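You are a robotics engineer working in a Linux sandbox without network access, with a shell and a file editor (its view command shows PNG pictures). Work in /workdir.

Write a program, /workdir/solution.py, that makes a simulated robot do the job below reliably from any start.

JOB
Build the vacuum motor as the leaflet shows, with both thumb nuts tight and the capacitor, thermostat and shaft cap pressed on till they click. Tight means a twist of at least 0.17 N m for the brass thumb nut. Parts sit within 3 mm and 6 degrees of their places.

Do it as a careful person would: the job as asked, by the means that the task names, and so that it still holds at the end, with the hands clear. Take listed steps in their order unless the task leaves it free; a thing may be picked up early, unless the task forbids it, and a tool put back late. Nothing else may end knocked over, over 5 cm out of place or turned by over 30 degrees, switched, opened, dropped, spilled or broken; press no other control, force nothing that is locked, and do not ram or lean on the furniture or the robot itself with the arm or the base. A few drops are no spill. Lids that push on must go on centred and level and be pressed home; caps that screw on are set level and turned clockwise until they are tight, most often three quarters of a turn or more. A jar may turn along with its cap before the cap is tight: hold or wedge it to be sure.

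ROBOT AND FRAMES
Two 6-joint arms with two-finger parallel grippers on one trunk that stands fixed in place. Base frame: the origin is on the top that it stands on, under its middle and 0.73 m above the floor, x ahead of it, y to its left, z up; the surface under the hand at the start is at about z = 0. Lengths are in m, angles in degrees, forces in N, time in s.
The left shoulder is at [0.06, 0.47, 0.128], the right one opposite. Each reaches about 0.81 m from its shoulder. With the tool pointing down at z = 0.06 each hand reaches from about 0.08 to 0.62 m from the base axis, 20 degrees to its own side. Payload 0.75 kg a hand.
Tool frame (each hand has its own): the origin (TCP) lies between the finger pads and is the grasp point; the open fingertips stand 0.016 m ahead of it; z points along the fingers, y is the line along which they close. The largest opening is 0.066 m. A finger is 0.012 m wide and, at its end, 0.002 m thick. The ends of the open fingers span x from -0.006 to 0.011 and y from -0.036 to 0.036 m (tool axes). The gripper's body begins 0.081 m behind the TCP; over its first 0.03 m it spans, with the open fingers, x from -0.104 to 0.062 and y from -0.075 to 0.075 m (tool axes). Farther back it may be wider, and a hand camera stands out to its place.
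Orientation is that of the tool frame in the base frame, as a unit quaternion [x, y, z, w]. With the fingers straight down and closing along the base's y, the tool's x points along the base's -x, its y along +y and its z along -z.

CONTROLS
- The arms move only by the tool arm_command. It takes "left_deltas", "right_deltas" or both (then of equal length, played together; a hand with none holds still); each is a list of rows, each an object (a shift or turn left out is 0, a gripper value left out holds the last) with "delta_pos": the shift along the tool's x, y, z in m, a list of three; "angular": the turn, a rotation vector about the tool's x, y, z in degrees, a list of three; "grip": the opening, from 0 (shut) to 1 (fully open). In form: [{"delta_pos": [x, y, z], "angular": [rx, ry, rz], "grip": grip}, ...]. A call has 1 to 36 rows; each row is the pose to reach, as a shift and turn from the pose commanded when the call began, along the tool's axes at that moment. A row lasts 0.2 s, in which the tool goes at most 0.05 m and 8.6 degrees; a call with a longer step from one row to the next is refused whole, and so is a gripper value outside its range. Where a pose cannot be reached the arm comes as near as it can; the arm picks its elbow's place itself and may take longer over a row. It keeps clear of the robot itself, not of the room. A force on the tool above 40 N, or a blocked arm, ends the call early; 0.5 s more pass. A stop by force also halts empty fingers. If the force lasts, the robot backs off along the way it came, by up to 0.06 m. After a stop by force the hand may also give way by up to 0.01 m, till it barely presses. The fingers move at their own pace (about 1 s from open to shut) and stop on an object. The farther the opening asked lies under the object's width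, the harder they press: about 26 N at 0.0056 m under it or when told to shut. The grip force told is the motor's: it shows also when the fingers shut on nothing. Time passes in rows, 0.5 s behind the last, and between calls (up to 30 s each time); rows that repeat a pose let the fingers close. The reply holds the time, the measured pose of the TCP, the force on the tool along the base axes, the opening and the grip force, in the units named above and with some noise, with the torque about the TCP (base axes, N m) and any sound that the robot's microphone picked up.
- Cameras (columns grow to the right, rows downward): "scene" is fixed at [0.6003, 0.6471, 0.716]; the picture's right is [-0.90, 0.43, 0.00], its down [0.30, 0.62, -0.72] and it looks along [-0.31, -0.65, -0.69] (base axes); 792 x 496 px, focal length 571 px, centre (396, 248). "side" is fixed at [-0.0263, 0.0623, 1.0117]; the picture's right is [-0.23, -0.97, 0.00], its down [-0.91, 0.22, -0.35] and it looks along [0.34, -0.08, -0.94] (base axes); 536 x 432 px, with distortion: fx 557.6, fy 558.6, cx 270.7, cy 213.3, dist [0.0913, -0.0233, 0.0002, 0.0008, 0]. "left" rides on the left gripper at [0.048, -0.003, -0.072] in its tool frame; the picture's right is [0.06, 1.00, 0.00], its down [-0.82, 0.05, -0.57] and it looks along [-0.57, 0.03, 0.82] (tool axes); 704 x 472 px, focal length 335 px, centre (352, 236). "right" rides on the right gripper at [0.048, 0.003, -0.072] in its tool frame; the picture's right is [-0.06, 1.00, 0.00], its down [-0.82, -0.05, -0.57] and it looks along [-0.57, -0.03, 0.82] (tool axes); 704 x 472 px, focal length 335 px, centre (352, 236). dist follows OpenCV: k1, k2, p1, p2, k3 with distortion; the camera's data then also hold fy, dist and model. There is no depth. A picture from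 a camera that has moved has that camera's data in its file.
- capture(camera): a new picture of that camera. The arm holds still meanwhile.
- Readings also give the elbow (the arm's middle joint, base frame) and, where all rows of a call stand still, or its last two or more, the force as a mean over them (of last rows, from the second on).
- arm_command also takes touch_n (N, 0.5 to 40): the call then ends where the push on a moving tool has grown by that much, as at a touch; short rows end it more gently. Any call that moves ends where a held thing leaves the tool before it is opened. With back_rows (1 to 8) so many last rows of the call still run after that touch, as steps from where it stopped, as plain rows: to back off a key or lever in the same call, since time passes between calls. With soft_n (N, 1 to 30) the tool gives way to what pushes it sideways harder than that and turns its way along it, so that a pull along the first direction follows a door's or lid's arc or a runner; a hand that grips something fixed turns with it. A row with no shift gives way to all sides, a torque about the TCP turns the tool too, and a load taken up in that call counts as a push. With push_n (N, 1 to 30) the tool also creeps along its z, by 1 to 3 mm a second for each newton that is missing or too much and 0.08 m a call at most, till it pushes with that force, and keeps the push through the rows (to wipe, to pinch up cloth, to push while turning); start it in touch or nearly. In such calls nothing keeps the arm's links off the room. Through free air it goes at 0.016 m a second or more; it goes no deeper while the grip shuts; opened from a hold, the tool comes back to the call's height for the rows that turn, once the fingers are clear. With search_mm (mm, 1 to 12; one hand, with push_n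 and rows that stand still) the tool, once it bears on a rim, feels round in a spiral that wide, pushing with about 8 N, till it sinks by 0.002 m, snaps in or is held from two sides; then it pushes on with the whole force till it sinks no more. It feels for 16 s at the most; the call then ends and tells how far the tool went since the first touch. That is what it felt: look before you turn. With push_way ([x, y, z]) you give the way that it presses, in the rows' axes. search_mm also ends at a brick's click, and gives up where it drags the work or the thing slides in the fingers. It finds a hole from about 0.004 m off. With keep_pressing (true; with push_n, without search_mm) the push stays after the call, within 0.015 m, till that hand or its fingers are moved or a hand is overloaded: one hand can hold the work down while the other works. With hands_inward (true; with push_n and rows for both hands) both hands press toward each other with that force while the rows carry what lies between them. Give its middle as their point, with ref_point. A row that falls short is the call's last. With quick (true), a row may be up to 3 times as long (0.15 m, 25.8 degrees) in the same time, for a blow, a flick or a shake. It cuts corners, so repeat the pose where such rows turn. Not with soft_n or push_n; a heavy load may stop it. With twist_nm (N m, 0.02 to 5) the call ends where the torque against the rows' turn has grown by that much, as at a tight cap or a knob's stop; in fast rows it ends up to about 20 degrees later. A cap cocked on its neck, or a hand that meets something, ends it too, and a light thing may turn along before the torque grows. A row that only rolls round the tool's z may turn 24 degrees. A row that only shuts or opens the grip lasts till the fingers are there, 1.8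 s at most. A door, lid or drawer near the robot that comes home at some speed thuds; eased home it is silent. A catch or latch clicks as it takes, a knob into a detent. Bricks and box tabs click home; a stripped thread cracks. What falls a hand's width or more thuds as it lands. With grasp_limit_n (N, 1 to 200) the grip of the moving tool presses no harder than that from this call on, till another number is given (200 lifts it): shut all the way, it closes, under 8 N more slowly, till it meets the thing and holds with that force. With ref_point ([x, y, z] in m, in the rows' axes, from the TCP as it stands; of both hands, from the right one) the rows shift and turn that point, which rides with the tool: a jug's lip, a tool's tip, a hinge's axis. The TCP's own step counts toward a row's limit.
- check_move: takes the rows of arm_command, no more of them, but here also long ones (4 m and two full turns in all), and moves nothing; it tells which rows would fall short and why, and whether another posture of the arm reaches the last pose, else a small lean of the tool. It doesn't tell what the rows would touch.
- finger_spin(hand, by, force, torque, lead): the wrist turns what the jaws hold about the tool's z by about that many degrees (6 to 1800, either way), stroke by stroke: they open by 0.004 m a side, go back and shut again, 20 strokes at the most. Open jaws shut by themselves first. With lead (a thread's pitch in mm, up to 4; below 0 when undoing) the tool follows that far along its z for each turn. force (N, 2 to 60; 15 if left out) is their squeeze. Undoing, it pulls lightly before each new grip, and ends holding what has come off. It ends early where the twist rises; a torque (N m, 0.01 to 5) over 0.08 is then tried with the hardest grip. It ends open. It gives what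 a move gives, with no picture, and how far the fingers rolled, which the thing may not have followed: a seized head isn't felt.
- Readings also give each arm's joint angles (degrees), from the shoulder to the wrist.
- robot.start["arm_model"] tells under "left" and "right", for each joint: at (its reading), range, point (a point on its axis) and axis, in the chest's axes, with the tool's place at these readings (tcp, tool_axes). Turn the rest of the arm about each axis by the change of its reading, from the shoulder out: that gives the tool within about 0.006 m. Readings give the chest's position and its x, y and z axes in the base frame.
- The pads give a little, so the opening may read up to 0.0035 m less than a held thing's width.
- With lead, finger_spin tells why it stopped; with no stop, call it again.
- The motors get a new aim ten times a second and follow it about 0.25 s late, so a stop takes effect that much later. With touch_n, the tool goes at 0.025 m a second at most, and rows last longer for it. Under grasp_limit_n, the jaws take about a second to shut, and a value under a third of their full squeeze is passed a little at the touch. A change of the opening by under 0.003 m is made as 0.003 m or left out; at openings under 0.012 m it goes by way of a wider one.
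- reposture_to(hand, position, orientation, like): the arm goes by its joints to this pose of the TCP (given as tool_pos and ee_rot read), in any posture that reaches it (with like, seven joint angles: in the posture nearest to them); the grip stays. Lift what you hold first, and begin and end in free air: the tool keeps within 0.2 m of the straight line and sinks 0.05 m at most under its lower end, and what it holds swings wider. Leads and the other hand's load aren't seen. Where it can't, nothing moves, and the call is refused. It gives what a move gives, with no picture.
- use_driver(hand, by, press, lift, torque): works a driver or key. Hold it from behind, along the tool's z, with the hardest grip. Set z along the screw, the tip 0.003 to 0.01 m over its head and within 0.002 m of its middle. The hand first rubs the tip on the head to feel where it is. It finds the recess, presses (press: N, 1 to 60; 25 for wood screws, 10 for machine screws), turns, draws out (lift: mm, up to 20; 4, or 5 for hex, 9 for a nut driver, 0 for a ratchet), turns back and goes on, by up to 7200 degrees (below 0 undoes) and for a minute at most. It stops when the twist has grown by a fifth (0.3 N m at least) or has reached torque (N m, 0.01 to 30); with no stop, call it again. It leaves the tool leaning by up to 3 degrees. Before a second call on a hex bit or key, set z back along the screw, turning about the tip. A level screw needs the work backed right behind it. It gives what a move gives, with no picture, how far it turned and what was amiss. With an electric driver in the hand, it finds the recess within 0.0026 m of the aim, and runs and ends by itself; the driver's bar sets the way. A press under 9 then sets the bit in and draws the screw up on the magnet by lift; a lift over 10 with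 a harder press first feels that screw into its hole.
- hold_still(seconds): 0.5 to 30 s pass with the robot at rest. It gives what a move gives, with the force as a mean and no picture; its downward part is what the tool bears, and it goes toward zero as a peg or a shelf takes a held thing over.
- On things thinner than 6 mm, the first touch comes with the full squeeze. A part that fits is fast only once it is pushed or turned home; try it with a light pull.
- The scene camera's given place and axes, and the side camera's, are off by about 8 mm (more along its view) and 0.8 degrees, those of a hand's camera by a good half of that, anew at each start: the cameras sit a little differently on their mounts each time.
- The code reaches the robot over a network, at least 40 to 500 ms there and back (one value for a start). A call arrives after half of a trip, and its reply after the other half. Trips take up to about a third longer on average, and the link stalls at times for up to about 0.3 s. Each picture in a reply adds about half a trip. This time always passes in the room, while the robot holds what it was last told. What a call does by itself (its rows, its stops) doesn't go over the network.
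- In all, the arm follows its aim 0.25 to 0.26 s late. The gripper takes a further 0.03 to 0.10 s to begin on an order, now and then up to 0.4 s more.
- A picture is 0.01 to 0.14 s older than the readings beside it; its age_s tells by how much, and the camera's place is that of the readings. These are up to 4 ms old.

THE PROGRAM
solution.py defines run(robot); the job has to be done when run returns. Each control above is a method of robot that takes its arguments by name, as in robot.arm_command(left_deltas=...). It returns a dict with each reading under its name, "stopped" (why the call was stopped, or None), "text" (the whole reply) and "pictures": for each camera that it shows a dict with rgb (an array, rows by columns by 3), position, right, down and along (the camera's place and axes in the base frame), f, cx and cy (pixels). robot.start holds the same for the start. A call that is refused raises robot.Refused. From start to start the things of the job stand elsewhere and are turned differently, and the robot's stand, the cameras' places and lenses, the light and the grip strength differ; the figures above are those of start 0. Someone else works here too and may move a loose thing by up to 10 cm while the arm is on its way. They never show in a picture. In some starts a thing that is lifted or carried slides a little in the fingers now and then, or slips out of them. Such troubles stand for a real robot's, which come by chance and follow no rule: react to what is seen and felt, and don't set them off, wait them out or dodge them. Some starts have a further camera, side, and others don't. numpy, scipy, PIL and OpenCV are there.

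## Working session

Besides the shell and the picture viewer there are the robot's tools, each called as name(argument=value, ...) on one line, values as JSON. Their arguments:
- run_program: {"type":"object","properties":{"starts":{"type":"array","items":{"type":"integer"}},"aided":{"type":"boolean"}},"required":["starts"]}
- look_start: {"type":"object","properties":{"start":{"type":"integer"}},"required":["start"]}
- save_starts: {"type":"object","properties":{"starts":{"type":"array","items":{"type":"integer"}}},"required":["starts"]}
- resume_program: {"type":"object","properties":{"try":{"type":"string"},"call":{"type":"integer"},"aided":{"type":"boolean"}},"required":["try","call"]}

Start 0 reads:
t: 0.0
left_tool_pos: [0.348, 0.0563, 0.2386]
left_ee_rot: [0.003, 1.0, 0.007, -0.004]
left_contact_force: [-0.3, 0.4, -0.1]
left_moment: [-0.01, -0.04, -0.02]
left_width: 0.0659
left_finger_force: 0.0
left_joint angles: [55.2, 36.6, 0.0, 32.9, 0.0, 111.5, 54.8]
left_elbow: [0.189, 0.2841, 0.3331]
right_tool_pos: [0.344, -0.3639, 0.2413]
right_ee_rot: [-0.001, 1.0, -0.004, -0.005]
right_contact_force: [-0.1, 0.5, 0.6]
right_moment: [-0.01, 0.04, -0.02]
right_width: 0.0659
right_finger_force: 0.1
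right_joint angles: [20.6, -10.1, 0.0, 98.8, -0.1, 92.1, 20.5]
right_elbow: [0.0651, -0.4681, 0.4341]
chest position: [0.0002, -0.0003, 0.128]
chest axes: [[1.0, 0.0, 0.0], [0.0, 1.0, 0.0], [0.0, 0.0, 1.0]]
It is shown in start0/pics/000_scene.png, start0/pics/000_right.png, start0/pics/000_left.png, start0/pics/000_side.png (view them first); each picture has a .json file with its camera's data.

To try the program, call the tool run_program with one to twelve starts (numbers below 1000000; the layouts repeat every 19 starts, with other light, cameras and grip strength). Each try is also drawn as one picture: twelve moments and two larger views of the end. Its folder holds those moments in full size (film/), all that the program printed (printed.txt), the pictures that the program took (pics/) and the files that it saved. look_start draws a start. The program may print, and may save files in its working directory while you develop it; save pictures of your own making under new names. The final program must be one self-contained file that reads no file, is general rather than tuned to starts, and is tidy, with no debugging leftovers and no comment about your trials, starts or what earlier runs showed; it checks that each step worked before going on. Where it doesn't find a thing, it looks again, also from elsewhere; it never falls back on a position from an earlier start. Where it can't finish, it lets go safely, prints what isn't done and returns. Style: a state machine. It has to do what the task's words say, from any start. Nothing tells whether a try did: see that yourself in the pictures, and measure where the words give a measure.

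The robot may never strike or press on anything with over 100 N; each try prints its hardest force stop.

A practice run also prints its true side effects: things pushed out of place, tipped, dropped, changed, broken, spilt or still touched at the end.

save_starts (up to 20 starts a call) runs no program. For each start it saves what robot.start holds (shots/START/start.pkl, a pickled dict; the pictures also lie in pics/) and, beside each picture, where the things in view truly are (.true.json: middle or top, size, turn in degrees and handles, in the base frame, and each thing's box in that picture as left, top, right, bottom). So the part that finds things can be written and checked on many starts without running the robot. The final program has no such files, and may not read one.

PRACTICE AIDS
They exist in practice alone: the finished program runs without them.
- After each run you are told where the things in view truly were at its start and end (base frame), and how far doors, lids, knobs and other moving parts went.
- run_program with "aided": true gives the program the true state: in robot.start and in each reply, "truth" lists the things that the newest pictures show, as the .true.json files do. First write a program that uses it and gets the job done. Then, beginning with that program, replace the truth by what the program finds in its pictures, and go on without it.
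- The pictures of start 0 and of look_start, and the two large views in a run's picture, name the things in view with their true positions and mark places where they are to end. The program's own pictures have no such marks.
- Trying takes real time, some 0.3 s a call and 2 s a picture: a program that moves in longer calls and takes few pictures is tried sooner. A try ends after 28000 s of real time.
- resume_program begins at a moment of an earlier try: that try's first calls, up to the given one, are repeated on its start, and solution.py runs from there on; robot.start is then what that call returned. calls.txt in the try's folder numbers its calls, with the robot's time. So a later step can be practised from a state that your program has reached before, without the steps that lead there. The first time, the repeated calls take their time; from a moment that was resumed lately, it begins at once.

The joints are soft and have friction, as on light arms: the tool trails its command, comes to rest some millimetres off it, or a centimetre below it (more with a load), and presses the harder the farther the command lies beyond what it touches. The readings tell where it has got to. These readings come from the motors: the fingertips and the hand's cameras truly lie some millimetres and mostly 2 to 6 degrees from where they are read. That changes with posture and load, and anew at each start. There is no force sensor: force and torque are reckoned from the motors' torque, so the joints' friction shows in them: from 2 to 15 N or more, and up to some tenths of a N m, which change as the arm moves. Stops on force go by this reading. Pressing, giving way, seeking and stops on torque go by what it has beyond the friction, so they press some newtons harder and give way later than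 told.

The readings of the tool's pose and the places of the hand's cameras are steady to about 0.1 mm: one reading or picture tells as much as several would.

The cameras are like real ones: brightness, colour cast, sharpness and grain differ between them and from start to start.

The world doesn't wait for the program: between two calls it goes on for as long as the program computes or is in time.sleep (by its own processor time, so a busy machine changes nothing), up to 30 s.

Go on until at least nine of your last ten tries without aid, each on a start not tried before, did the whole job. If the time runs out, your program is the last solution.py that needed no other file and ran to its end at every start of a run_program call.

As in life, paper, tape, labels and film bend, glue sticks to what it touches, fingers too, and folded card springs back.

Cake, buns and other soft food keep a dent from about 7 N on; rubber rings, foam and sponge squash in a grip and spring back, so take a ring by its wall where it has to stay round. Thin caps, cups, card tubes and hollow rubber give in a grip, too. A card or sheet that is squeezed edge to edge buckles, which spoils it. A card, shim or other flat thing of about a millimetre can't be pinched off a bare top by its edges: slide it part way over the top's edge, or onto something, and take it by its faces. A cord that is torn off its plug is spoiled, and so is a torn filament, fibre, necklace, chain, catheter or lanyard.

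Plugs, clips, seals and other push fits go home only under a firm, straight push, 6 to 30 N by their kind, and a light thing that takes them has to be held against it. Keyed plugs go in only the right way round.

```bash
cd /workdir; ls -laR . | head -50; for f in start0/pics/*.json; do echo $f; cat $f; echo; done; nproc; free -g; python3 -c "import cv2, scipy, numpy, sys; print(cv2.__version__, scipy.__version__, numpy.__version__, sys.version)"
```

```text
.:
total 16
drwxr-xr-x  4 agent agent 4096 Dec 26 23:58 .
drwxr-xr-x 22 root  root  4096 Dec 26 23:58 ..
drwxr-xr-x  2 agent agent 4096 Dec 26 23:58 pics
drwxr-xr-x  3 agent agent 4096 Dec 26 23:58 start0

./pics:
total 8
drwxr-xr-x 2 agent agent 4096 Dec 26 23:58 .
drwxr-xr-x 4 agent agent 4096 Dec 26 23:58 ..

./start0:
total 12
drwxr-xr-x 3 agent agent 4096 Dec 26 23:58 .
drwxr-xr-x 4 agent agent 4096 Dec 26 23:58 ..
drwxr-xr-x 2 agent agent 4096 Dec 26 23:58 pics

./start0/pics:
total 1860
drwxr-xr-x 2 agent agent   4096 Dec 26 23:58 .
drwxr-xr-x 3 agent agent   4096 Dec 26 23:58 ..
-rw-r--r-- 1 agent agent    198 Jan  1  1970 000_left.json
-rw-r--r-- 1 agent agent 459957 Jan  1  1970 000_left.png
-rw-r--r-- 1 agent agent    201 Jan  1  1970 000_right.json
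-rw-r--r-- 1 agent agent 476640 Jan  1  1970 000_right.png
-rw-r--r-- 1 agent agent    193 Jan  1  1970 000_scene.json
-rw-r--r-- 1 agent agent 609742 Jan  1  1970 000_scene.png
-rw-r--r-- 1 agent agent    278 Jan  1  1970 000_side.json
-rw-r--r-- 1 agent agent 326284 Jan  1  1970 000_side.png
start0/pics/000_left.json
{"position": [0.3021, 0.0525, 0.3104], "right": [-0.0544, 0.9984, 0.0132], "down": [0.8217, 0.0372, 0.5687], "along": [0.5674, 0.0417, -0.8224], "f": 334.9, "cx": 352.0, "cy": 236.0, "age_s": 0.032}
start0/pics/000_right.json
{"position": [0.2972, -0.3606, 0.3129], "right": [0.0585, 0.9983, -0.0089], "down": [0.8226, -0.0431, 0.5669], "along": [0.5655, -0.0405, -0.8237], "f": 334.9, "cx": 352.0, "cy": 236.0, "age_s": 0.037}
start0/pics/000_scene.json
{"position": [0.6003, 0.6471, 0.716], "right": [-0.901, 0.4338, 0.0], "down": [0.2993, 0.6216, -0.7238], "along": [-0.314, -0.6522, -0.69], "f": 570.7, "cx": 396.0, "cy": 248.0, "age_s": 0.104}
start0/pics/000_side.json
{"position": [-0.0263, 0.0623, 1.0117], "right": [-0.2317, -0.9728, 0.0], "down": [-0.9107, 0.2169, -0.3517], "along": [0.3421, -0.0815, -0.9361], "f": 557.6, "cx": 270.7, "cy": 213.3, "fy": 558.6, "dist": [0.0913, -0.0233, 0.0002, 0.0008, 0], "model": "radial", "age_s": 0.055}
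2
               total        used        free      shared  buff/cache   available
Mem:               3           0           3           0           0           3
Swap:              0           0           0
4.12.0 1.16.1 2.3.5 3.13.15 (main, Aug  5 2026, 12:25:43) [GCC 15.3.0]
```

View /workdir/start0/pics/000_scene.png

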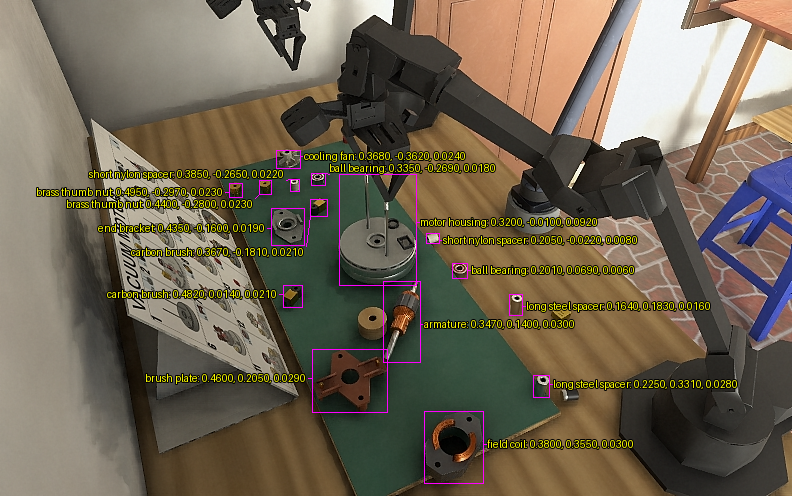

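View /workdir/start0/pics/000_right.png

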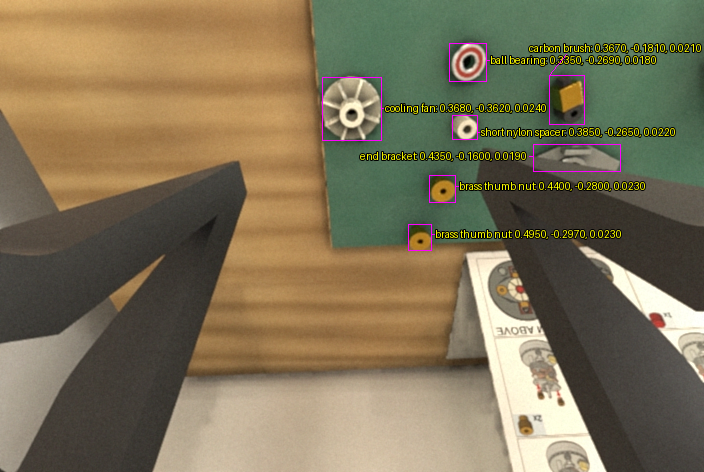

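View /workdir/start0/pics/000_left.png

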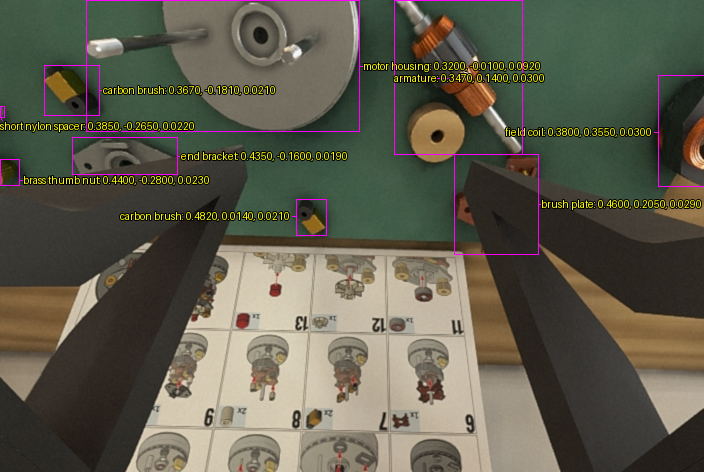

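View /workdir/start0/pics/000_side.png

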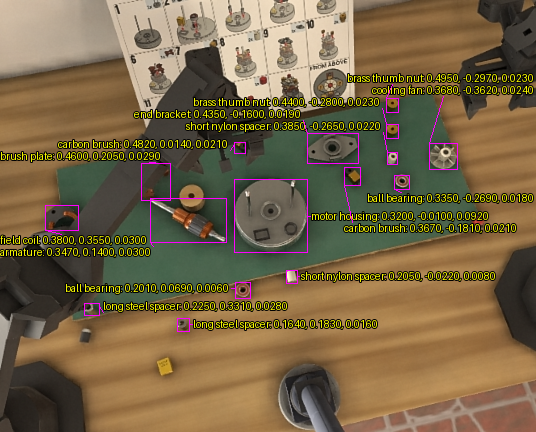

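save_starts(starts=[0,1,2,3,4,5,6,7,8,9,10,11,12,13,14,15,16,17,18])

```text
shots/0: start.pkl, pics/000_scene.true.json, pics/000_right.true.json, pics/000_left.true.json, pics/000_side.true.json
shots/1: start.pkl, pics/000_scene.true.json, pics/000_right.true.json, pics/000_left.true.json, pics/000_side.true.json
shots/2: start.pkl, pics/000_scene.true.json, pics/000_right.true.json, pics/000_left.true.json, pics/000_side.true.json
shots/3: start.pkl, pics/000_scene.true.json, pics/000_right.true.json, pics/000_left.true.json, pics/000_side.true.json
shots/4: start.pkl, pics/000_scene.true.json, pics/000_right.true.json, pics/000_left.true.json, pics/000_side.true.json
shots/5: start.pkl, pics/000_scene.true.json, pics/000_right.true.json, pics/000_left.true.json, pics/000_side.true.json
shots/6: start.pkl, pics/000_scene.true.json, pics/000_right.true.json, pics/000_left.true.json, pics/000_side.true.json
shots/7: start.pkl, pics/000_scene.true.json, pics/000_right.true.json, pics/000_left.true.json, pics/000_side.true.json
shots/8: start.pkl, pics/000_scene.true.json, pics/000_right.true.json, pics/000_left.true.json, pics/000_side.true.json
shots/9: start.pkl, pics/000_scene.true.json, pics/000_right.true.json, pics/000_left.true.json, pics/000_side.true.json
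shots/10: start.pkl, pics/000_scene.true.json, pics/000_right.true.json, pics/000_left.true.json, pics/000_side.true.json
shots/11: start.pkl, pics/000_scene.true.json, pics/000_right.true.json, pics/000_left.true.json, pics/000_side.true.json
shots/12: start.pkl, pics/000_scene.true.json, pics/000_right.true.json, pics/000_left.true.json, pics/000_side.true.json
shots/13: start.pkl, pics/000_scene.true.json, pics/000_right.true.json, pics/000_left.true.json, pics/000_side.true.json
shots/14: start.pkl, pics/000_scene.true.json, pics/000_right.true.json, pics/000_left.true.json, pics/000_side.true.json
shots/15: start.pkl, pics/000_scene.true.json, pics/000_right.true.json, pics/000_left.true.json, pics/000_side.true.json
shots/16: start.pkl, pics/000_scene.true.json, pics/000_right.true.json, pics/000_left.true.json, pics/000_side.true.json
shots/17: start.pkl, pics/000_scene.true.json, pics/000_right.true.json, pics/000_left.true.json, pics/000_side.true.json
shots/18: start.pkl, pics/000_scene.true.json, pics/000_right.true.json, pics/000_left.true.json, pics/000_side.true.json
```

```bash
cd /workdir; ls -la shots/0 shots/0/pics shots/1/pics; cat shots/0/pics/000_scene.true.json; echo; python3 -c "
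import pickle
d=pickle.load(open('shots/0/start.pkl','rb'))
for k,v in d.items():
    if k=='pictures':
        for c,p in v.items():
            print(c,{a:(b if a!='rgb' else b.shape) for a,b in p.items()})
    else: print(k,':',v)
"
```

```text
shots/0:
total 3796
drwxr-xr-x  3 agent agent    4096 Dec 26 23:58 .
drwxr-xr-x 21 agent agent    4096 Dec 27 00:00 ..
drwxr-xr-x  2 agent agent    4096 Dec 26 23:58 pics
-rw-r--r--  1 agent agent 3872025 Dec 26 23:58 start.pkl

shots/0/pics:
total 1876
drwxr-xr-x 2 agent agent   4096 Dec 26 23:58 .
drwxr-xr-x 3 agent agent   4096 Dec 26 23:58 ..
-rw-r--r-- 1 agent agent    198 Jan  1  1970 000_left.json
-rw-r--r-- 1 agent agent 466066 Jan  1  1970 000_left.png
-rw-r--r-- 1 agent agent   2600 Jan  1  1970 000_left.true.json
-rw-r--r-- 1 agent agent    201 Jan  1  1970 000_right.json
-rw-r--r-- 1 agent agent 494848 Jan  1  1970 000_right.png
-rw-r--r-- 1 agent agent   2555 Jan  1  1970 000_right.true.json
-rw-r--r-- 1 agent agent    193 Jan  1  1970 000_scene.json
-rw-r--r-- 1 agent agent 603892 Jan  1  1970 000_scene.png
-rw-r--r-- 1 agent agent   2820 Jan  1  1970 000_scene.true.json
-rw-r--r-- 1 agent agent    278 Jan  1  1970 000_side.json
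-rw-r--r-- 1 agent agent 309377 Jan  1  1970 000_side.png
-rw-r--r-- 1 agent agent   2815 Jan  1  1970 000_side.true.json

shots/1/pics:
total 1972
drwxr-xr-x 2 agent agent   4096 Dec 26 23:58 .
drwxr-xr-x 3 agent agent   4096 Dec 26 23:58 ..
-rw-r--r-- 1 agent agent    198 Jan  1  1970 000_left.json
-rw-r--r-- 1 agent agent 545053 Jan  1  1970 000_left.png
-rw-r--r-- 1 agent agent   2593 Jan  1  1970 000_left.true.json
-rw-r--r-- 1 agent agent    201 Jan  1  1970 000_right.json
-rw-r--r-- 1 agent agent 427098 Jan  1  1970 000_right.png
-rw-r--r-- 1 agent agent   2560 Jan  1  1970 000_right.true.json
-rw-r--r-- 1 agent agent    198 Jan  1  1970 000_scene.json
-rw-r--r-- 1 agent agent 626152 Jan  1  1970 000_scene.png
-rw-r--r-- 1 agent agent   2801 Jan  1  1970 000_scene.true.json
-rw-r--r-- 1 agent agent    276 Jan  1  1970 000_side.json
-rw-r--r-- 1 agent agent 370503 Jan  1  1970 000_side.png
-rw-r--r-- 1 agent agent   2800 Jan  1  1970 000_side.true.json
{"time_s": 0.0, "things": [{"name": "motor housing", "centre": [0.32, -0.01, 0.092], "size": [0.132, 0.132, 0.159], "yaw": -90.0, "tilt": 0, "foot_top_z": [0.012, 0.171], "box": [339, 174, 416, 285]}, {"name": "ball bearing", "centre": [0.201, 0.069, 0.006], "size": [0.026, 0.026, 0.012], "yaw": 59.0, "tilt": 0, "foot_top_z": [0.0, 0.012], "box": [452, 263, 467, 278]}, {"name": "ball bearing", "centre": [0.335, -0.269, 0.018], "size": [0.026, 0.026, 0.012], "yaw": -4.0, "tilt": 0, "foot_top_z": [0.012, 0.024], "box": [311, 173, 325, 185]}, {"name": "long steel spacer", "centre": [0.164, 0.183, 0.016], "size": [0.016, 0.016, 0.032], "yaw": -170.0, "tilt": 0, "foot_top_z": [0.0, 0.032], "box": [509, 294, 522, 315]}, {"name": "short nylon spacer", "centre": [0.385, -0.265, 0.022], "size": [0.016, 0.016, 0.019], "yaw": 82.0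, "tilt": 0, "foot_top_z": [0.012, 0.031], "box": [290, 179, 299, 191]}, {"name": "long steel spacer", "centre": [0.225, 0.331, 0.028], "size": [0.016, 0.016, 0.032], "yaw": 29.0, "tilt": 0, "foot_top_z": [0.012, 0.044], "box": [533, 375, 549, 397]}, {"name": "short nylon spacer", "centre": [0.205, -0.022, 0.008], "size": [0.016, 0.016, 0.019], "yaw": 90.0, "tilt": 90, "foot_top_z": [-0.002, 0.018], "box": [426, 233, 439, 243]}, {"name": "field coil", "centre": [0.38, 0.355, 0.03], "size": [0.092, 0.056, 0.036], "yaw": -152.0, "tilt": 0, "foot_top_z": [0.012, 0.048], "box": [424, 411, 483, 483]}, {"name": "armature", "centre": [0.347, 0.14, 0.03], "size": [0.037, 0.037, 0.16], "yaw": 137.0, "tilt": 90, "foot_top_z": [0.008, 0.052], "box": [383, 281, 420, 362]}, {"name": "brush plate", "centre": [0.46, 0.205, 0.029], "size": [0.094, 0.104, 0.034], "yaw": -90.0, "tilt": 0, "foot_top_z": [0.012, 0.046], "box": [312, 349, 387, 412]}, {"name": "carbon brush", "centre": [0.367, -0.181, 0.021], "size": [0.016, 0.036, 0.018], "yaw": -65.0, "tilt": 0, "foot_top_z": [0.012, 0.03], "box": [310, 199, 327, 216]}, {"name": "carbon brush", "centre": [0.482, 0.014, 0.021], "size": [0.016, 0.036, 0.018], "yaw": 124.0, "tilt": 0, "foot_top_z": [0.012, 0.03], "box": [283, 285, 302, 307]}, {"name": "end bracket", "centre": [0.435, -0.16, 0.019], "size": [0.098, 0.054, 0.014], "yaw": -90.0, "tilt": 0, "foot_top_z": [0.012, 0.026], "box": [271, 208, 304, 245]}, {"name": "cooling fan", "centre": [0.368, -0.362, 0.024], "size": [0.05, 0.05, 0.024], "yaw": 114.0, "tilt": 0, "foot_top_z": [0.012, 0.036], "box": [276, 150, 300, 168]}, {"name": "brass thumb nut", "centre": [0.44, -0.28, 0.023], "size": [0.022, 0.022, 0.022], "yaw": -44.0, "tilt": 0, "foot_top_z": [0.012, 0.034], "box": [259, 180, 271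, 194]}, {"name": "brass thumb nut", "centre": [0.495, -0.297, 0.023], "size": [0.022, 0.022, 0.022], "yaw": 94.0, "tilt": 0, "foot_top_z": [0.012, 0.034], "box": [229, 183, 242, 197]}]}
stopped : None
text : t: 0.0
left_tool_pos: [0.348, 0.0563, 0.2386]
left_ee_rot: [0.003, 1.0, 0.007, -0.004]
left_contact_force: [-0.3, 0.4, -0.1]
left_moment: [-0.01, -0.04, -0.02]
left_width: 0.0659
left_finger_force: 0.0
left_joint angles: [55.2, 36.6, 0.0, 32.9, 0.0, 111.5, 54.8]
left_elbow: [0.189, 0.2841, 0.3331]
right_tool_pos: [0.344, -0.3639, 0.2413]
right_ee_rot: [-0.001, 1.0, -0.004, -0.005]
right_contact_force: [-0.1, 0.5, 0.6]
right_moment: [-0.01, 0.04, -0.02]
right_width: 0.0659
right_finger_force: 0.1
right_joint angles: [20.6, -10.1, 0.0, 98.8, -0.1, 92.1, 20.5]
right_elbow: [0.0651, -0.4681, 0.4341]
chest position: [0.0002, -0.0003, 0.128]
chest axes: [[1.0, 0.0, 0.0], [0.0, 1.0, 0.0], [0.0, 0.0, 1.0]]
t : 0.0
left_tool_pos : [0.348, 0.0563, 0.2386]
left_ee_rot : [0.003, 1.0, 0.007, -0.004]
left_contact_force : [-0.3, 0.4, -0.1]
left_moment : [-0.01, -0.04, -0.02]
left_width : 0.0659
left_finger_force : 0.0
left_joint angles : [55.2, 36.6, 0.0, 32.9, 0.0, 111.5, 54.8]
left_elbow : [0.189, 0.2841, 0.3331]
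right_tool_pos : [0.344, -0.3639, 0.2413]
right_ee_rot : [-0.001, 1.0, -0.004, -0.005]
right_contact_force : [-0.1, 0.5, 0.6]
right_moment : [-0.01, 0.04, -0.02]
right_width : 0.0659
right_finger_force : 0.1
right_joint angles : [20.6, -10.1, 0.0, 98.8, -0.1, 92.1, 20.5]
right_elbow : [0.0651, -0.4681, 0.4341]
chest position : [0.0002, -0.0003, 0.128]
chest axes : [[1.0, 0.0, 0.0], [0.0, 1.0, 0.0], [0.0, 0.0, 1.0]]
scene {'position': array([0.6003, 0.6471, 0.716 ]), 'right': array([-0.901 ,  0.4338,  0.    ]), 'down': array([ 0.2993,  0.6216, -0.7238]), 'along': array([-0.314 , -0.6522, -0.69  ]), 'f': 570.7, 'cx': 396.0, 'cy': 248.0, 'age_s': 0.104, 'rgb': (496, 792, 3)}
right {'position': array([ 0.2972, -0.3606,  0.3129]), 'right': array([ 0.0585,  0.9983, -0.0089]), 'down': array([ 0.8226, -0.0431,  0.5669]), 'along': array([ 0.5655, -0.0405, -0.8237]), 'f': 334.9, 'cx': 352.0, 'cy': 236.0, 'age_s': 0.037, 'rgb': (472, 704, 3)}
left {'position': array([0.3021, 0.0525, 0.3104]), 'right': array([-0.0544,  0.9984,  0.0132]), 'down': array([0.8217, 0.0372, 0.5687]), 'along': array([ 0.5674,  0.0417, -0.8224]), 'f': 334.9, 'cx': 352.0, 'cy': 236.0, 'age_s': 0.032, 'rgb': (472, 704, 3)}
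side {'position': array([-0.0263,  0.0623,  1.0117]), 'right': array([-0.2317, -0.9728,  0.    ]), 'down': array([-0.9107,  0.2169, -0.3517]), 'along': array([ 0.3421, -0.0815, -0.9361]), 'f': 557.6, 'cx': 270.7, 'cy': 213.3, 'fy': 558.6, 'dist': array([ 0.0913, -0.0233,  0.0002,  0.0008,  0.    ]), 'model': 'radial', 'age_s': 0.055, 'rgb': (432, 536, 3)}
arm_model : {'left': {'at': [55.17, 36.61, 0.0, 32.9, -0.02, 111.49, 54.83], 'range': [[-175.0, 175.0], [-104.0, 70.0], [0.0, 0.0], [2.0, 178.0], [-175.0, 175.0], [-105.0, 126.0], [-175.0, 175.0]], 'point': [[0.06, 0.47, -0.048], [0.06, 0.47, 0.0], [0.06, 0.47, 0.0], [0.1895, 0.2839, 0.2053], [0.2965, 0.1301, 0.2753], [0.35, 0.0532, 0.3103], [0.349, 0.0547, 0.2056]], 'axis': [[0.0, 0.0, -1.0], [0.8209, 0.5711, 0.0], [0.0, 0.0, 0.0], [0.8209, 0.5711, 0.0], [-0.535, 0.769, -0.35], [0.8208, 0.5712, 0.0004], [0.0096, -0.0145, 0.9998]], 'slides': [False, False, False, False, False, False, False], 'tcp': [0.3481, 0.0561, 0.1106], 'tool_axes': [[-0.9999, 0.005, 0.0089], [0.0051, 0.9999, 0.0145], [-0.0088, 0.0145, -0.9999]]}, 'right': {'at': [20.61, -10.13, 0.0, 98.76, -0.13, 92.13, 20.46], 'range': [[-175.0, 175.0], [-104.0, 70.0], [0.0, 0.0], [2.0, 178.0], [-175.0, 175.0], [-105.0, 126.0], [-175.0, 175.0]], 'point': [[0.06, -0.47, -0.048], [0.06, -0.47, 0.0], [0.06, -0.47, 0.0], [0.0655, -0.4679, 0.3058], [0.2526, -0.3976, 0.3106], [0.3462, -0.3624, 0.313], [0.345, -0.3631, 0.2083]], 'axis': [[0.0, 0.0, 1.0], [-0.352, 0.936, 0.0], [0.0, 0.0, 0.0], [-0.352, 0.936, 0.0], [0.9357, 0.3519, 0.024], [-0.352, 0.936, -0.0023], [-0.0115, -0.0067, -0.9999]], 'slides': [False, False, False, False, False, False, False], 'tcp': [0.344, -0.3637, 0.1133], 'tool_axes': [[-0.9999, -0.0018, 0.0107], [-0.0018, 1.0, -0.0067], [-0.0107, -0.0067,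 -0.9999]]}}
```

```bash
cd /workdir; mkdir -p v; python3 -c "
from PIL import Image
import os,glob
ims=[Image.open(f'shots/{i}/pics/000_scene.png') for i in range(19)]
for k in range(0,19,4):
    W=Image.new('RGB',(1600,1040))
    for j,im in enumerate(ims[k:k+4]):
        W.paste(im,((j%2)*800,(j//2)*520))
    W.save(f'v/scene_{k}.png')
for i in range(19): print(i,[ (os.path.basename(f),Image.open(f).size) for f in sorted(glob.glob(f'shots/{i}/pics/*.png'))])
"
```

```text
0 [('000_left.png', (704, 472)), ('000_right.png', (704, 472)), ('000_scene.png', (792, 496)), ('000_side.png', (536, 432))]
1 [('000_left.png', (704, 472)), ('000_right.png', (704, 472)), ('000_scene.png', (792, 496)), ('000_side.png', (536, 432))]
2 [('000_left.png', (704, 472)), ('000_right.png', (704, 472)), ('000_scene.png', (792, 496)), ('000_side.png', (536, 432))]
3 [('000_left.png', (704, 472)), ('000_right.png', (704, 472)), ('000_scene.png', (792, 496)), ('000_side.png', (536, 432))]
4 [('000_left.png', (704, 472)), ('000_right.png', (704, 472)), ('000_scene.png', (792, 496)), ('000_side.png', (536, 432))]
5 [('000_left.png', (704, 472)), ('000_right.png', (704, 472)), ('000_scene.png', (792, 496)), ('000_side.png', (536, 432))]
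6 [('000_left.png', (704, 472)), ('000_right.png', (704, 472)), ('000_scene.png', (792, 496)), ('000_side.png', (536, 432))]
7 [('000_left.png', (704, 472)), ('000_right.png', (704, 472)), ('000_scene.png', (792, 496)), ('000_side.png', (536, 432))]
8 [('000_left.png', (704, 472)), ('000_right.png', (704, 472)), ('000_scene.png', (792, 496)), ('000_side.png', (536, 432))]
9 [('000_left.png', (704, 472)), ('000_right.png', (704, 472)), ('000_scene.png', (792, 496)), ('000_side.png', (536, 432))]
10 [('000_left.png', (704, 472)), ('000_right.png', (704, 472)), ('000_scene.png', (792, 496)), ('000_side.png', (536, 432))]
11 [('000_left.png', (704, 472)), ('000_right.png', (704, 472)), ('000_scene.png', (792, 496)), ('000_side.png', (536, 432))]
12 [('000_left.png', (704, 472)), ('000_right.png', (704, 472)), ('000_scene.png', (792, 496)), ('000_side.png', (536, 432))]
13 [('000_left.png', (704, 472)), ('000_right.png', (704, 472)), ('000_scene.png', (792, 496)), ('000_side.png', (536, 432))]
14 [('000_left.png', (704, 472)), ('000_right.png', (704, 472)), ('000_scene.png', (792, 496)), ('000_side.png', (536, 432))]
15 [('000_left.png', (704, 472)), ('000_right.png', (704, 472)), ('000_scene.png', (792, 496)), ('000_side.png', (536, 432))]
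16 [('000_left.png', (704, 472)), ('000_right.png', (704, 472)), ('000_scene.png', (792, 496)), ('000_side.png', (536, 432))]
17 [('000_left.png', (704, 472)), ('000_right.png', (704, 472)), ('000_scene.png', (792, 496)), ('000_side.png', (536, 432))]
18 [('000_left.png', (704, 472)), ('000_right.png', (704, 472)), ('000_scene.png', (792, 496)), ('000_side.png', (536, 432))]
```

View /workdir/v/scene_0.png

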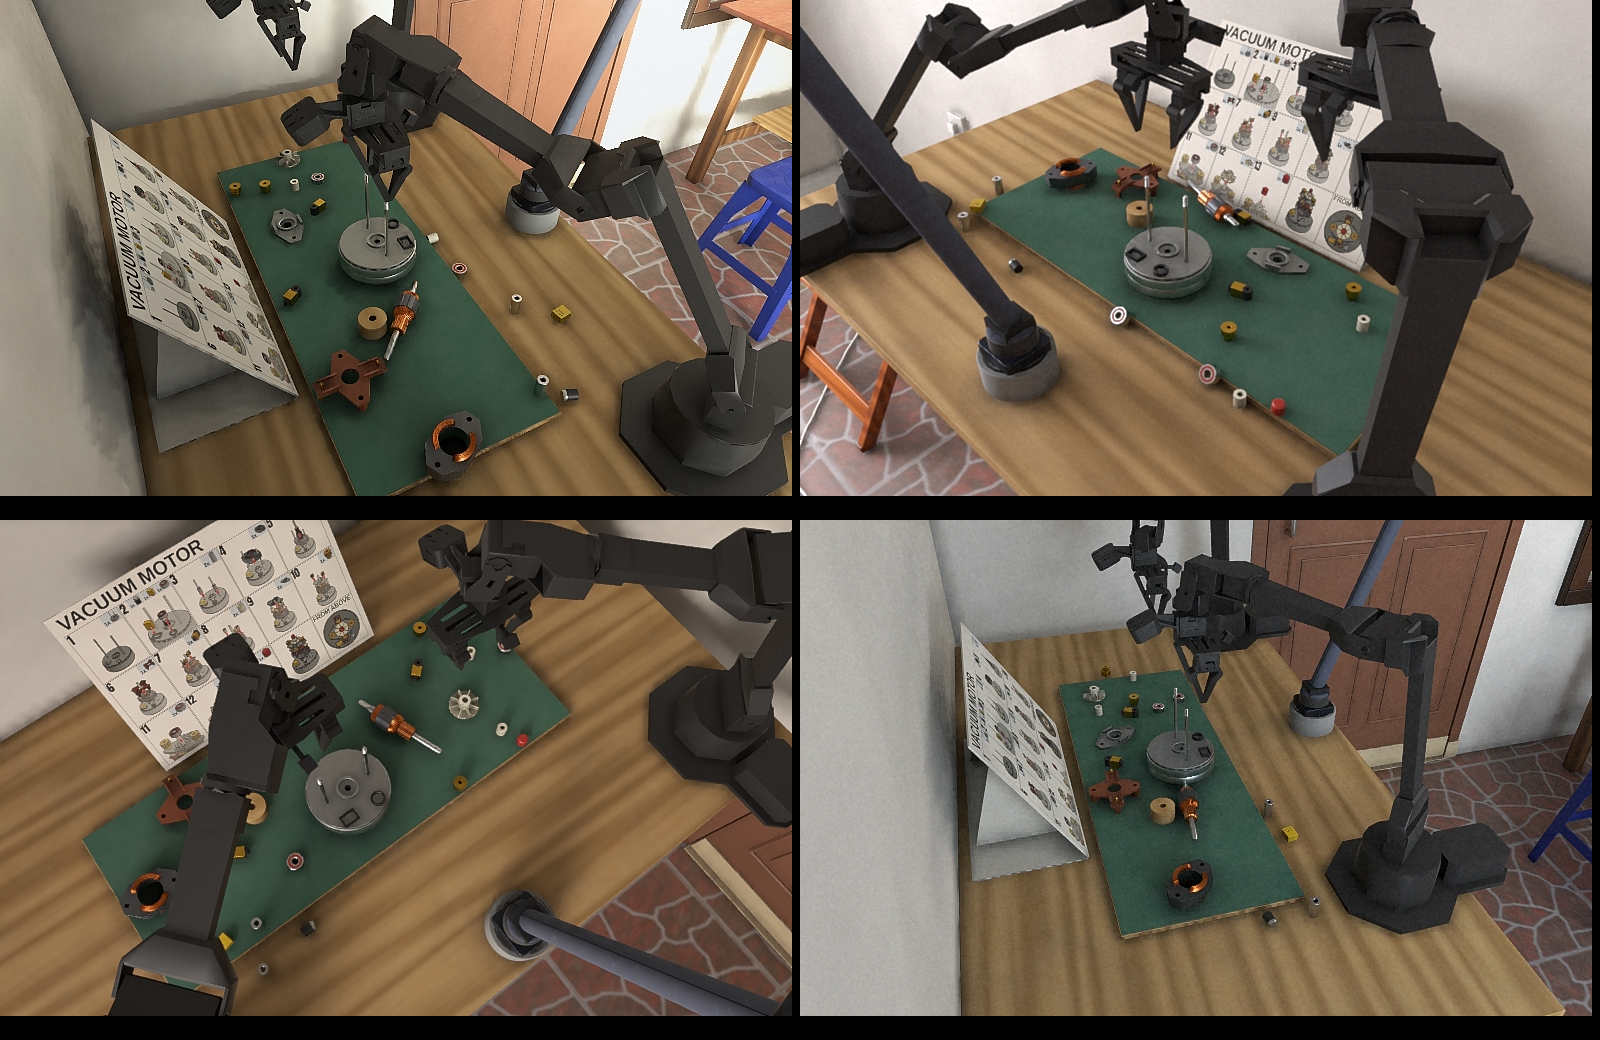

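```bash
cd /workdir; python3 -c "
import json,glob
for i in range(19):
    T={}
    for f in glob.glob(f'shots/{i}/pics/*.true.json'):
        for t in json.load(open(f))['things']:
            T[(t['name'],tuple(t['centre']))]=t
    print('---',i,len(T))
    print('; '.join(f\"{k[0].replace('short ','').replace('long ','').replace('brass ','')} {int(k[1][0]*1000)},{int(k[1][1]*1000)},{int(k[1][2]*1000)} y{int(t['yaw'])}\"+(f\" T{t['tilt']}\" if t['tilt'] else '') for k,t in sorted(T.items())))
"
```

```text
--- 0 16
armature 347,140,30 y137 T90; ball bearing 201,69,6 y59; ball bearing 335,-269,18 y-4; thumb nut 440,-280,23 y-44; thumb nut 495,-297,23 y94; brush plate 460,205,29 y-90; carbon brush 367,-181,21 y-65; carbon brush 482,14,21 y124; cooling fan 368,-362,24 y114; end bracket 435,-160,19 y-90; field coil 380,355,30 y-152; steel spacer 164,183,16 y-170; steel spacer 225,331,28 y29; motor housing 320,-10,92 y-90; nylon spacer 205,-22,8 y90 T90; nylon spacer 385,-265,22 y82
--- 1 16
armature 442,53,31 y163 T90; ball bearing 155,-26,12 y162 T37; ball bearing 158,-193,13 y-160 T50; thumb nut 225,-169,23 y87; thumb nut 411,-250,23 y-48; brush plate 410,205,29 y-90; carbon brush 306,-125,21 y-165; carbon brush 454,-6,21 y-5; cooling fan 298,-389,24 y42; end bracket 405,-118,19 y-73; field coil 341,307,30 y-19; steel spacer 132,336,16 y-179; steel spacer 238,392,16 y98; motor housing 270,-10,92 y-90; nylon spacer 155,-247,10 y-107; nylon spacer 366,-295,22 y-13
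--- 2 16
armature 359,-46,31 y-71 T90; ball bearing 280,214,18 y-18; ball bearing 374,-283,18 y163; thumb nut 225,-65,23 y-51; thumb nut 484,-182,23 y90; brush plate 458,300,29 y-90; carbon brush 345,279,21 y-30; carbon brush 428,-134,21 y-139; cooling fan 331,-159,24 y30; end bracket 471,138,19 y-107; field coil 365,412,30 y-96; steel spacer 175,339,16 y-57; steel spacer 233,310,28 y87; motor housing 318,85,92 y-90; nylon spacer 258,-179,22 y114; nylon spacer 398,-225,22 y7
--- 3 16
armature 344,240,31 y171 T90; ball bearing 260,-150,18 y-99; ball bearing 314,-121,18 y101; thumb nut 361,-159,23 y-90; thumb nut 395,-330,11 y-110 T180; brush plate 463,149,29 y176; carbon brush 378,-114,21 y70; carbon brush 447,52,21 y-121; cooling fan 442,-214,24 y144; end bracket 426,-39,19 y-147; field coil 392,413,30 y44; steel spacer 199,258,16 y-114; steel spacer 215,499,16 y-164; motor housing 320,90,92 y-90; nylon spacer 340,-269,22 y-117; nylon spacer 444,-141,22 y-106
--- 4 16
armature 478,14,31 y6 T90; ball bearing 180,54,6 y131 T180; ball bearing 244,-296,18 y-76; thumb nut 339,-313,23 y-105; thumb nut 488,-401,23 y27; brush plate 401,144,29 y90; carbon brush 332,-233,21 y-146; carbon brush 454,-98,21 y-71; cooling fan 323,-399,24 y-95; end bracket 468,-188,19 y94; field coil 466,260,30 y-49; steel spacer 210,129,28 y-87; steel spacer 297,211,28 y-84; motor housing 317,-75,92 y-89; nylon spacer 288,-255,22 y29; nylon spacer 349,-451,22 y-30
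--- 5 16
armature 400,76,31 y-160 T90; ball bearing 171,-108,18 y-121; ball bearing 348,397,18 y-162; thumb nut 226,-187,23 y35; thumb nut 363,-250,23 y-10; brush plate 410,255,29 y-90; carbon brush 314,-128,21 y-176; carbon brush 435,-28,21 y99; cooling fan 427,-273,24 y-43; end bracket 406,-160,19 y141; field coil 310,315,30 y-90; steel spacer 129,279,16 y-130; steel spacer 209,418,28 y-21; motor housing 270,40,92 y-90; nylon spacer 213,-124,22 y20; nylon spacer 243,143,22 y88
--- 6 16
armature 291,225,31 y18 T90; ball bearing 206,-84,18 y-111; ball bearing 307,337,18 y79; thumb nut 215,-172,23 y87; thumb nut 371,-237,23 y-141; brush plate 410,305,29 y-90; carbon brush 385,-113,21 y178; carbon brush 424,6,21 y-26; cooling fan 286,-218,24 y-34; end bracket 417,113,19 y-82; field coil 354,471,26 y-4 T18; steel spacer 173,317,28 y123; steel spacer 242,352,28 y-179; motor housing 270,90,92 y-90; nylon spacer 153,107,10 y-14; nylon spacer 155,-7,10 y-165
--- 7 16
armature 285,-96,31 y96 T90; ball bearing 187,-155,18 y-4; ball bearing 325,270,18 y-177; thumb nut 322,-339,23 y-40; thumb nut 322,-284,23 y-96; brush plate 410,255,29 y-90; carbon brush 430,0,21 y-77; carbon brush 451,88,21 y-136; cooling fan 392,-285,24 y159; end bracket 395,-121,19 y77; field coil 385,404,30 y134; steel spacer 125,350,16 y39; steel spacer 174,254,28 y173; motor housing 270,40,92 y-90; nylon spacer 194,-113,22 y-67; nylon spacer 249,-172,22 y64
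--- 8 16
armature 371,190,30 y-128 T90; ball bearing 205,-82,12 y-47 T36; ball bearing 206,113,13 y90 T90; thumb nut 206,64,12 y170 T7; thumb nut 278,-239,23 y54; brush plate 460,205,29 y-90; carbon brush 404,-233,21 y-163; carbon brush 433,-172,21 y179; cooling fan 414,-348,24 y105; end bracket 478,-66,19 y-92; field coil 356,303,30 y95; steel spacer 182,215,16 y180; steel spacer 241,176,28 y-11; motor housing 320,-10,92 y-90; nylon spacer 227,-200,22 y-149; nylon spacer 230,-245,22 y134
--- 9 16
armature 490,196,31 y164 T90; ball bearing 203,98,12 y-110 T32; ball bearing 289,218,18 y167; thumb nut 236,-85,23 y90; thumb nut 419,-269,23 y-125; brush plate 460,305,29 y-90; carbon brush 464,103,21 y-150; carbon brush 495,-117,21 y170; cooling fan 440,-154,24 y-178; end bracket 460,-8,19 y92; field coil 385,451,30 y-58; steel spacer 185,270,16 y33; steel spacer 250,408,28 y-87; motor housing 320,90,92 y-90; nylon spacer 247,-50,22 y12; nylon spacer 375,-183,22 y-8
--- 10 16
armature 322,249,31 y61 T90; ball bearing 180,-172,18 y92; ball bearing 191,174,18 y11; thumb nut 195,-228,23 y121; thumb nut 411,-294,23 y-9; brush plate 410,255,29 y-90; carbon brush 333,-62,21 y-158; carbon brush 349,-170,21 y151; cooling fan 444,-211,24 y-98; end bracket 425,-45,19 y-105; field coil 313,357,30 y-93; steel spacer 149,278,8 y-90 T90; steel spacer 240,204,28 y-155; motor housing 298,53,92 y-90; nylon spacer 222,-158,22 y138; nylon spacer 349,-271,22 y-31
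--- 11 16
armature 421,39,30 y18 T90; ball bearing 158,48,13 y121 T50; ball bearing 170,-179,18 y-17; thumb nut 215,-198,23 y175; thumb nut 401,-281,23 y168; brush plate 416,264,29 y92; carbon brush 331,-115,21 y14; carbon brush 449,-85,21 y-42; cooling fan 366,-208,24 y12; end bracket 385,-110,19 y-90; field coil 389,410,30 y-27; steel spacer 119,230,16 y-35; steel spacer 279,429,16 y-170; motor housing 270,40,92 y-90; nylon spacer 215,-152,22 y176; nylon spacer 337,-284,22 y54
--- 12 16
armature 456,11,31 y-169 T90; ball bearing 193,-14,6 y-62; ball bearing 208,-139,13 y110 T46; thumb nut 376,-288,23 y-132; thumb nut 476,-268,23 y161; brush plate 451,174,29 y-97; carbon brush 318,190,21 y124; carbon brush 378,-227,21 y-9; cooling fan 402,-400,20 y173 T28; end bracket 468,-125,19 y92; field coil 448,326,30 y163; steel spacer 192,364,16 y12; steel spacer 246,253,28 y127; motor housing 320,-10,92 y-90; nylon spacer 329,-404,10 y86; nylon spacer 496,-313,22 y179
--- 13 16
armature 384,161,30 y-162 T90; ball bearing 156,128,13 y-24 T43; ball bearing 258,150,18 y-54; thumb nut 119,-102,11 y-46 T180; thumb nut 261,-137,23 y-100; brush plate 410,255,29 y-90; carbon brush 274,-179,21 y111; carbon brush 355,-98,21 y17; cooling fan 373,-289,24 y-163; end bracket 425,-36,19 y74; field coil 431,356,30 y-179; steel spacer 148,340,16 y-47; steel spacer 219,430,16 y118; motor housing 270,40,92 y-90; nylon spacer 307,-353,8 y176 T90; nylon spacer 344,-208,22 y139
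--- 14 16
armature 482,92,30 y139 T90; ball bearing 229,150,18 y-40; ball bearing 379,-255,18 y65; thumb nut 243,-83,23 y-163; thumb nut 407,-337,23 y-38; brush plate 377,257,29 y-136; carbon brush 371,-175,21 y152; carbon brush 466,2,21 y-155; cooling fan 321,-354,17 y-108 T20; end bracket 485,-160,19 y82; field coil 391,439,25 y99 T18; steel spacer 219,359,28 y8; steel spacer 236,313,28 y-78; motor housing 320,40,92 y-90; nylon spacer 245,-166,22 y-143; nylon spacer 461,-258,22 y-76
--- 15 16
armature 274,122,31 y-6 T90; ball bearing 170,-207,18 y110; ball bearing 174,-152,18 y-74; thumb nut 125,-109,11 y179 T180; thumb nut 203,21,23 y-70; brush plate 410,205,29 y-90; carbon brush 281,-135,21 y42; carbon brush 285,-190,21 y-90; cooling fan 271,-375,24 y144; end bracket 414,-201,19 y29; field coil 310,265,30 y-90; steel spacer 193,362,28 y-180; steel spacer 249,303,28 y-97; motor housing 339,-4,92 y139; nylon spacer 221,-50,22 y-93; nylon spacer 345,-291,22 y-138
--- 16 16
armature 279,229,31 y-100 T90; ball bearing 156,-15,12 y-123 T39; ball bearing 249,-47,18 y-29; thumb nut 267,-335,23 y177; thumb nut 374,-276,23 y-12; brush plate 410,255,29 y-90; carbon brush 316,-162,21 y127; carbon brush 440,-71,21 y177; cooling fan 268,-280,24 y-163; end bracket 385,-110,19 y-90; field coil 310,315,30 y-90; steel spacer 141,278,16 y-89; steel spacer 279,397,28 y59; motor housing 364,51,92 y-177; nylon spacer 240,13,22 y-122; nylon spacer 334,-267,22 y173
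--- 17 16
armature 324,159,31 y-175 T90; ball bearing 208,13,13 y95 T49; ball bearing 354,232,18 y-73; thumb nut 269,-186,23 y-107; thumb nut 377,-243,23 y133; brush plate 460,205,29 y-90; carbon brush 453,-70,21 y173; carbon brush 510,-201,21 y-174; cooling fan 322,-386,24 y-178; end bracket 456,35,19 y-107; field coil 429,335,30 y-53; steel spacer 265,337,28 y-148; steel spacer 327,363,28 y124; motor housing 320,-10,92 y-90; nylon spacer 202,-116,10 y32; nylon spacer 237,-222,22 y1
--- 18 16
armature 440,68,31 y-138 T90; ball bearing 233,230,18 y-117; ball bearing 381,-152,18 y-9; thumb nut 223,-116,23 y67; thumb nut 324,-271,23 y-15; brush plate 460,305,29 y-90; carbon brush 331,-120,21 y24; carbon brush 499,50,21 y-12; cooling fan 463,-167,24 y-145; end bracket 435,-60,19 y-90; field coil 416,466,30 y126; steel spacer 181,330,16 y-133; steel spacer 204,273,16 y-54; motor housing 320,90,92 y-90; nylon spacer 202,-176,10 y-2; nylon spacer 392,-235,22 y-3
```

View /workdir/v/scene_4.png

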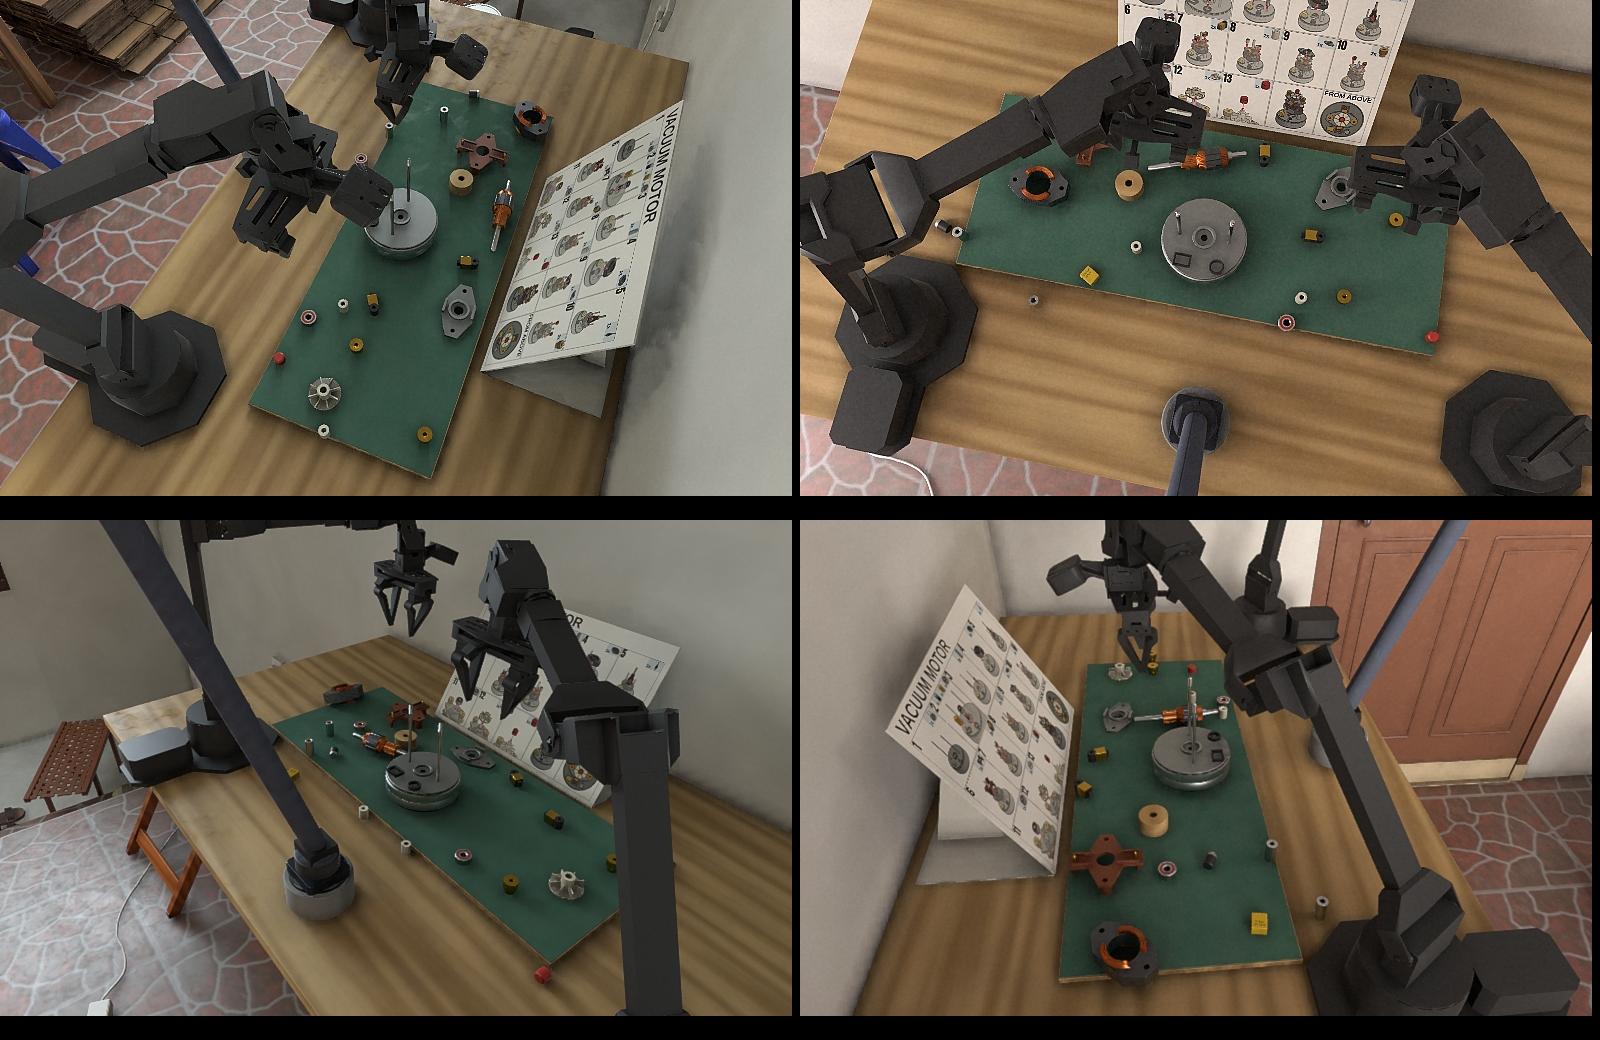

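```bash
cd /workdir; cat > solution.py <<'EOF'
import numpy as np, time
from scipy.spatial.transform import Rotation as Rot
def run(robot):
    s=robot.start
    print([a for a in dir(robot) if not a.startswith('_')])
    def Rtool(pitch,yaw=0):
        R0=np.diag([-1.,1,-1])
        return Rot.from_euler('z',yaw,degrees=True).as_matrix()@Rot.from_euler('y',-pitch,degrees=True).as_matrix()@R0
    cmd={h:(np.array(s[h+'_tool_pos']),Rot.from_quat(s[h+'_ee_rot']).as_matrix()) for h in('left','right')}
    def move(h,p,R,**kw):
        p0,R0=cmd[h]
        d=R0.T@(np.array(p)-p0); a=Rot.from_matrix(R0.T@R).as_rotvec(degrees=True)
        n=int(max(1,np.ceil(np.linalg.norm(d)/0.04),np.ceil(np.linalg.norm(a)/8)))
        rows=[dict(delta_pos=list(d*(i+1)/n),angular=list(a*(i+1)/n)) for i in range(n)]
        t=time.time()
        r=robot.arm_command(**{h+'_deltas':rows},**kw)
        cmd[h]=(np.array(p),R)
        print(h,p,time.time()-t,list(r['pictures']));print(r['text'])
        return r
    for (x,z) in[(0.47,0.27),(0.45,0.2),(0.43,0.12)]:
        for y in([0.06,-0.06,-0.16] if z!=0.2 else [-0.16,-0.06,0.06]):
            move('left',[x,y,z],Rtool(35))
            t=time.time()
            r=robot.capture(camera='left')
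            print(time.time()-t,r['text'])
EOF
```

```text
(no output)
```

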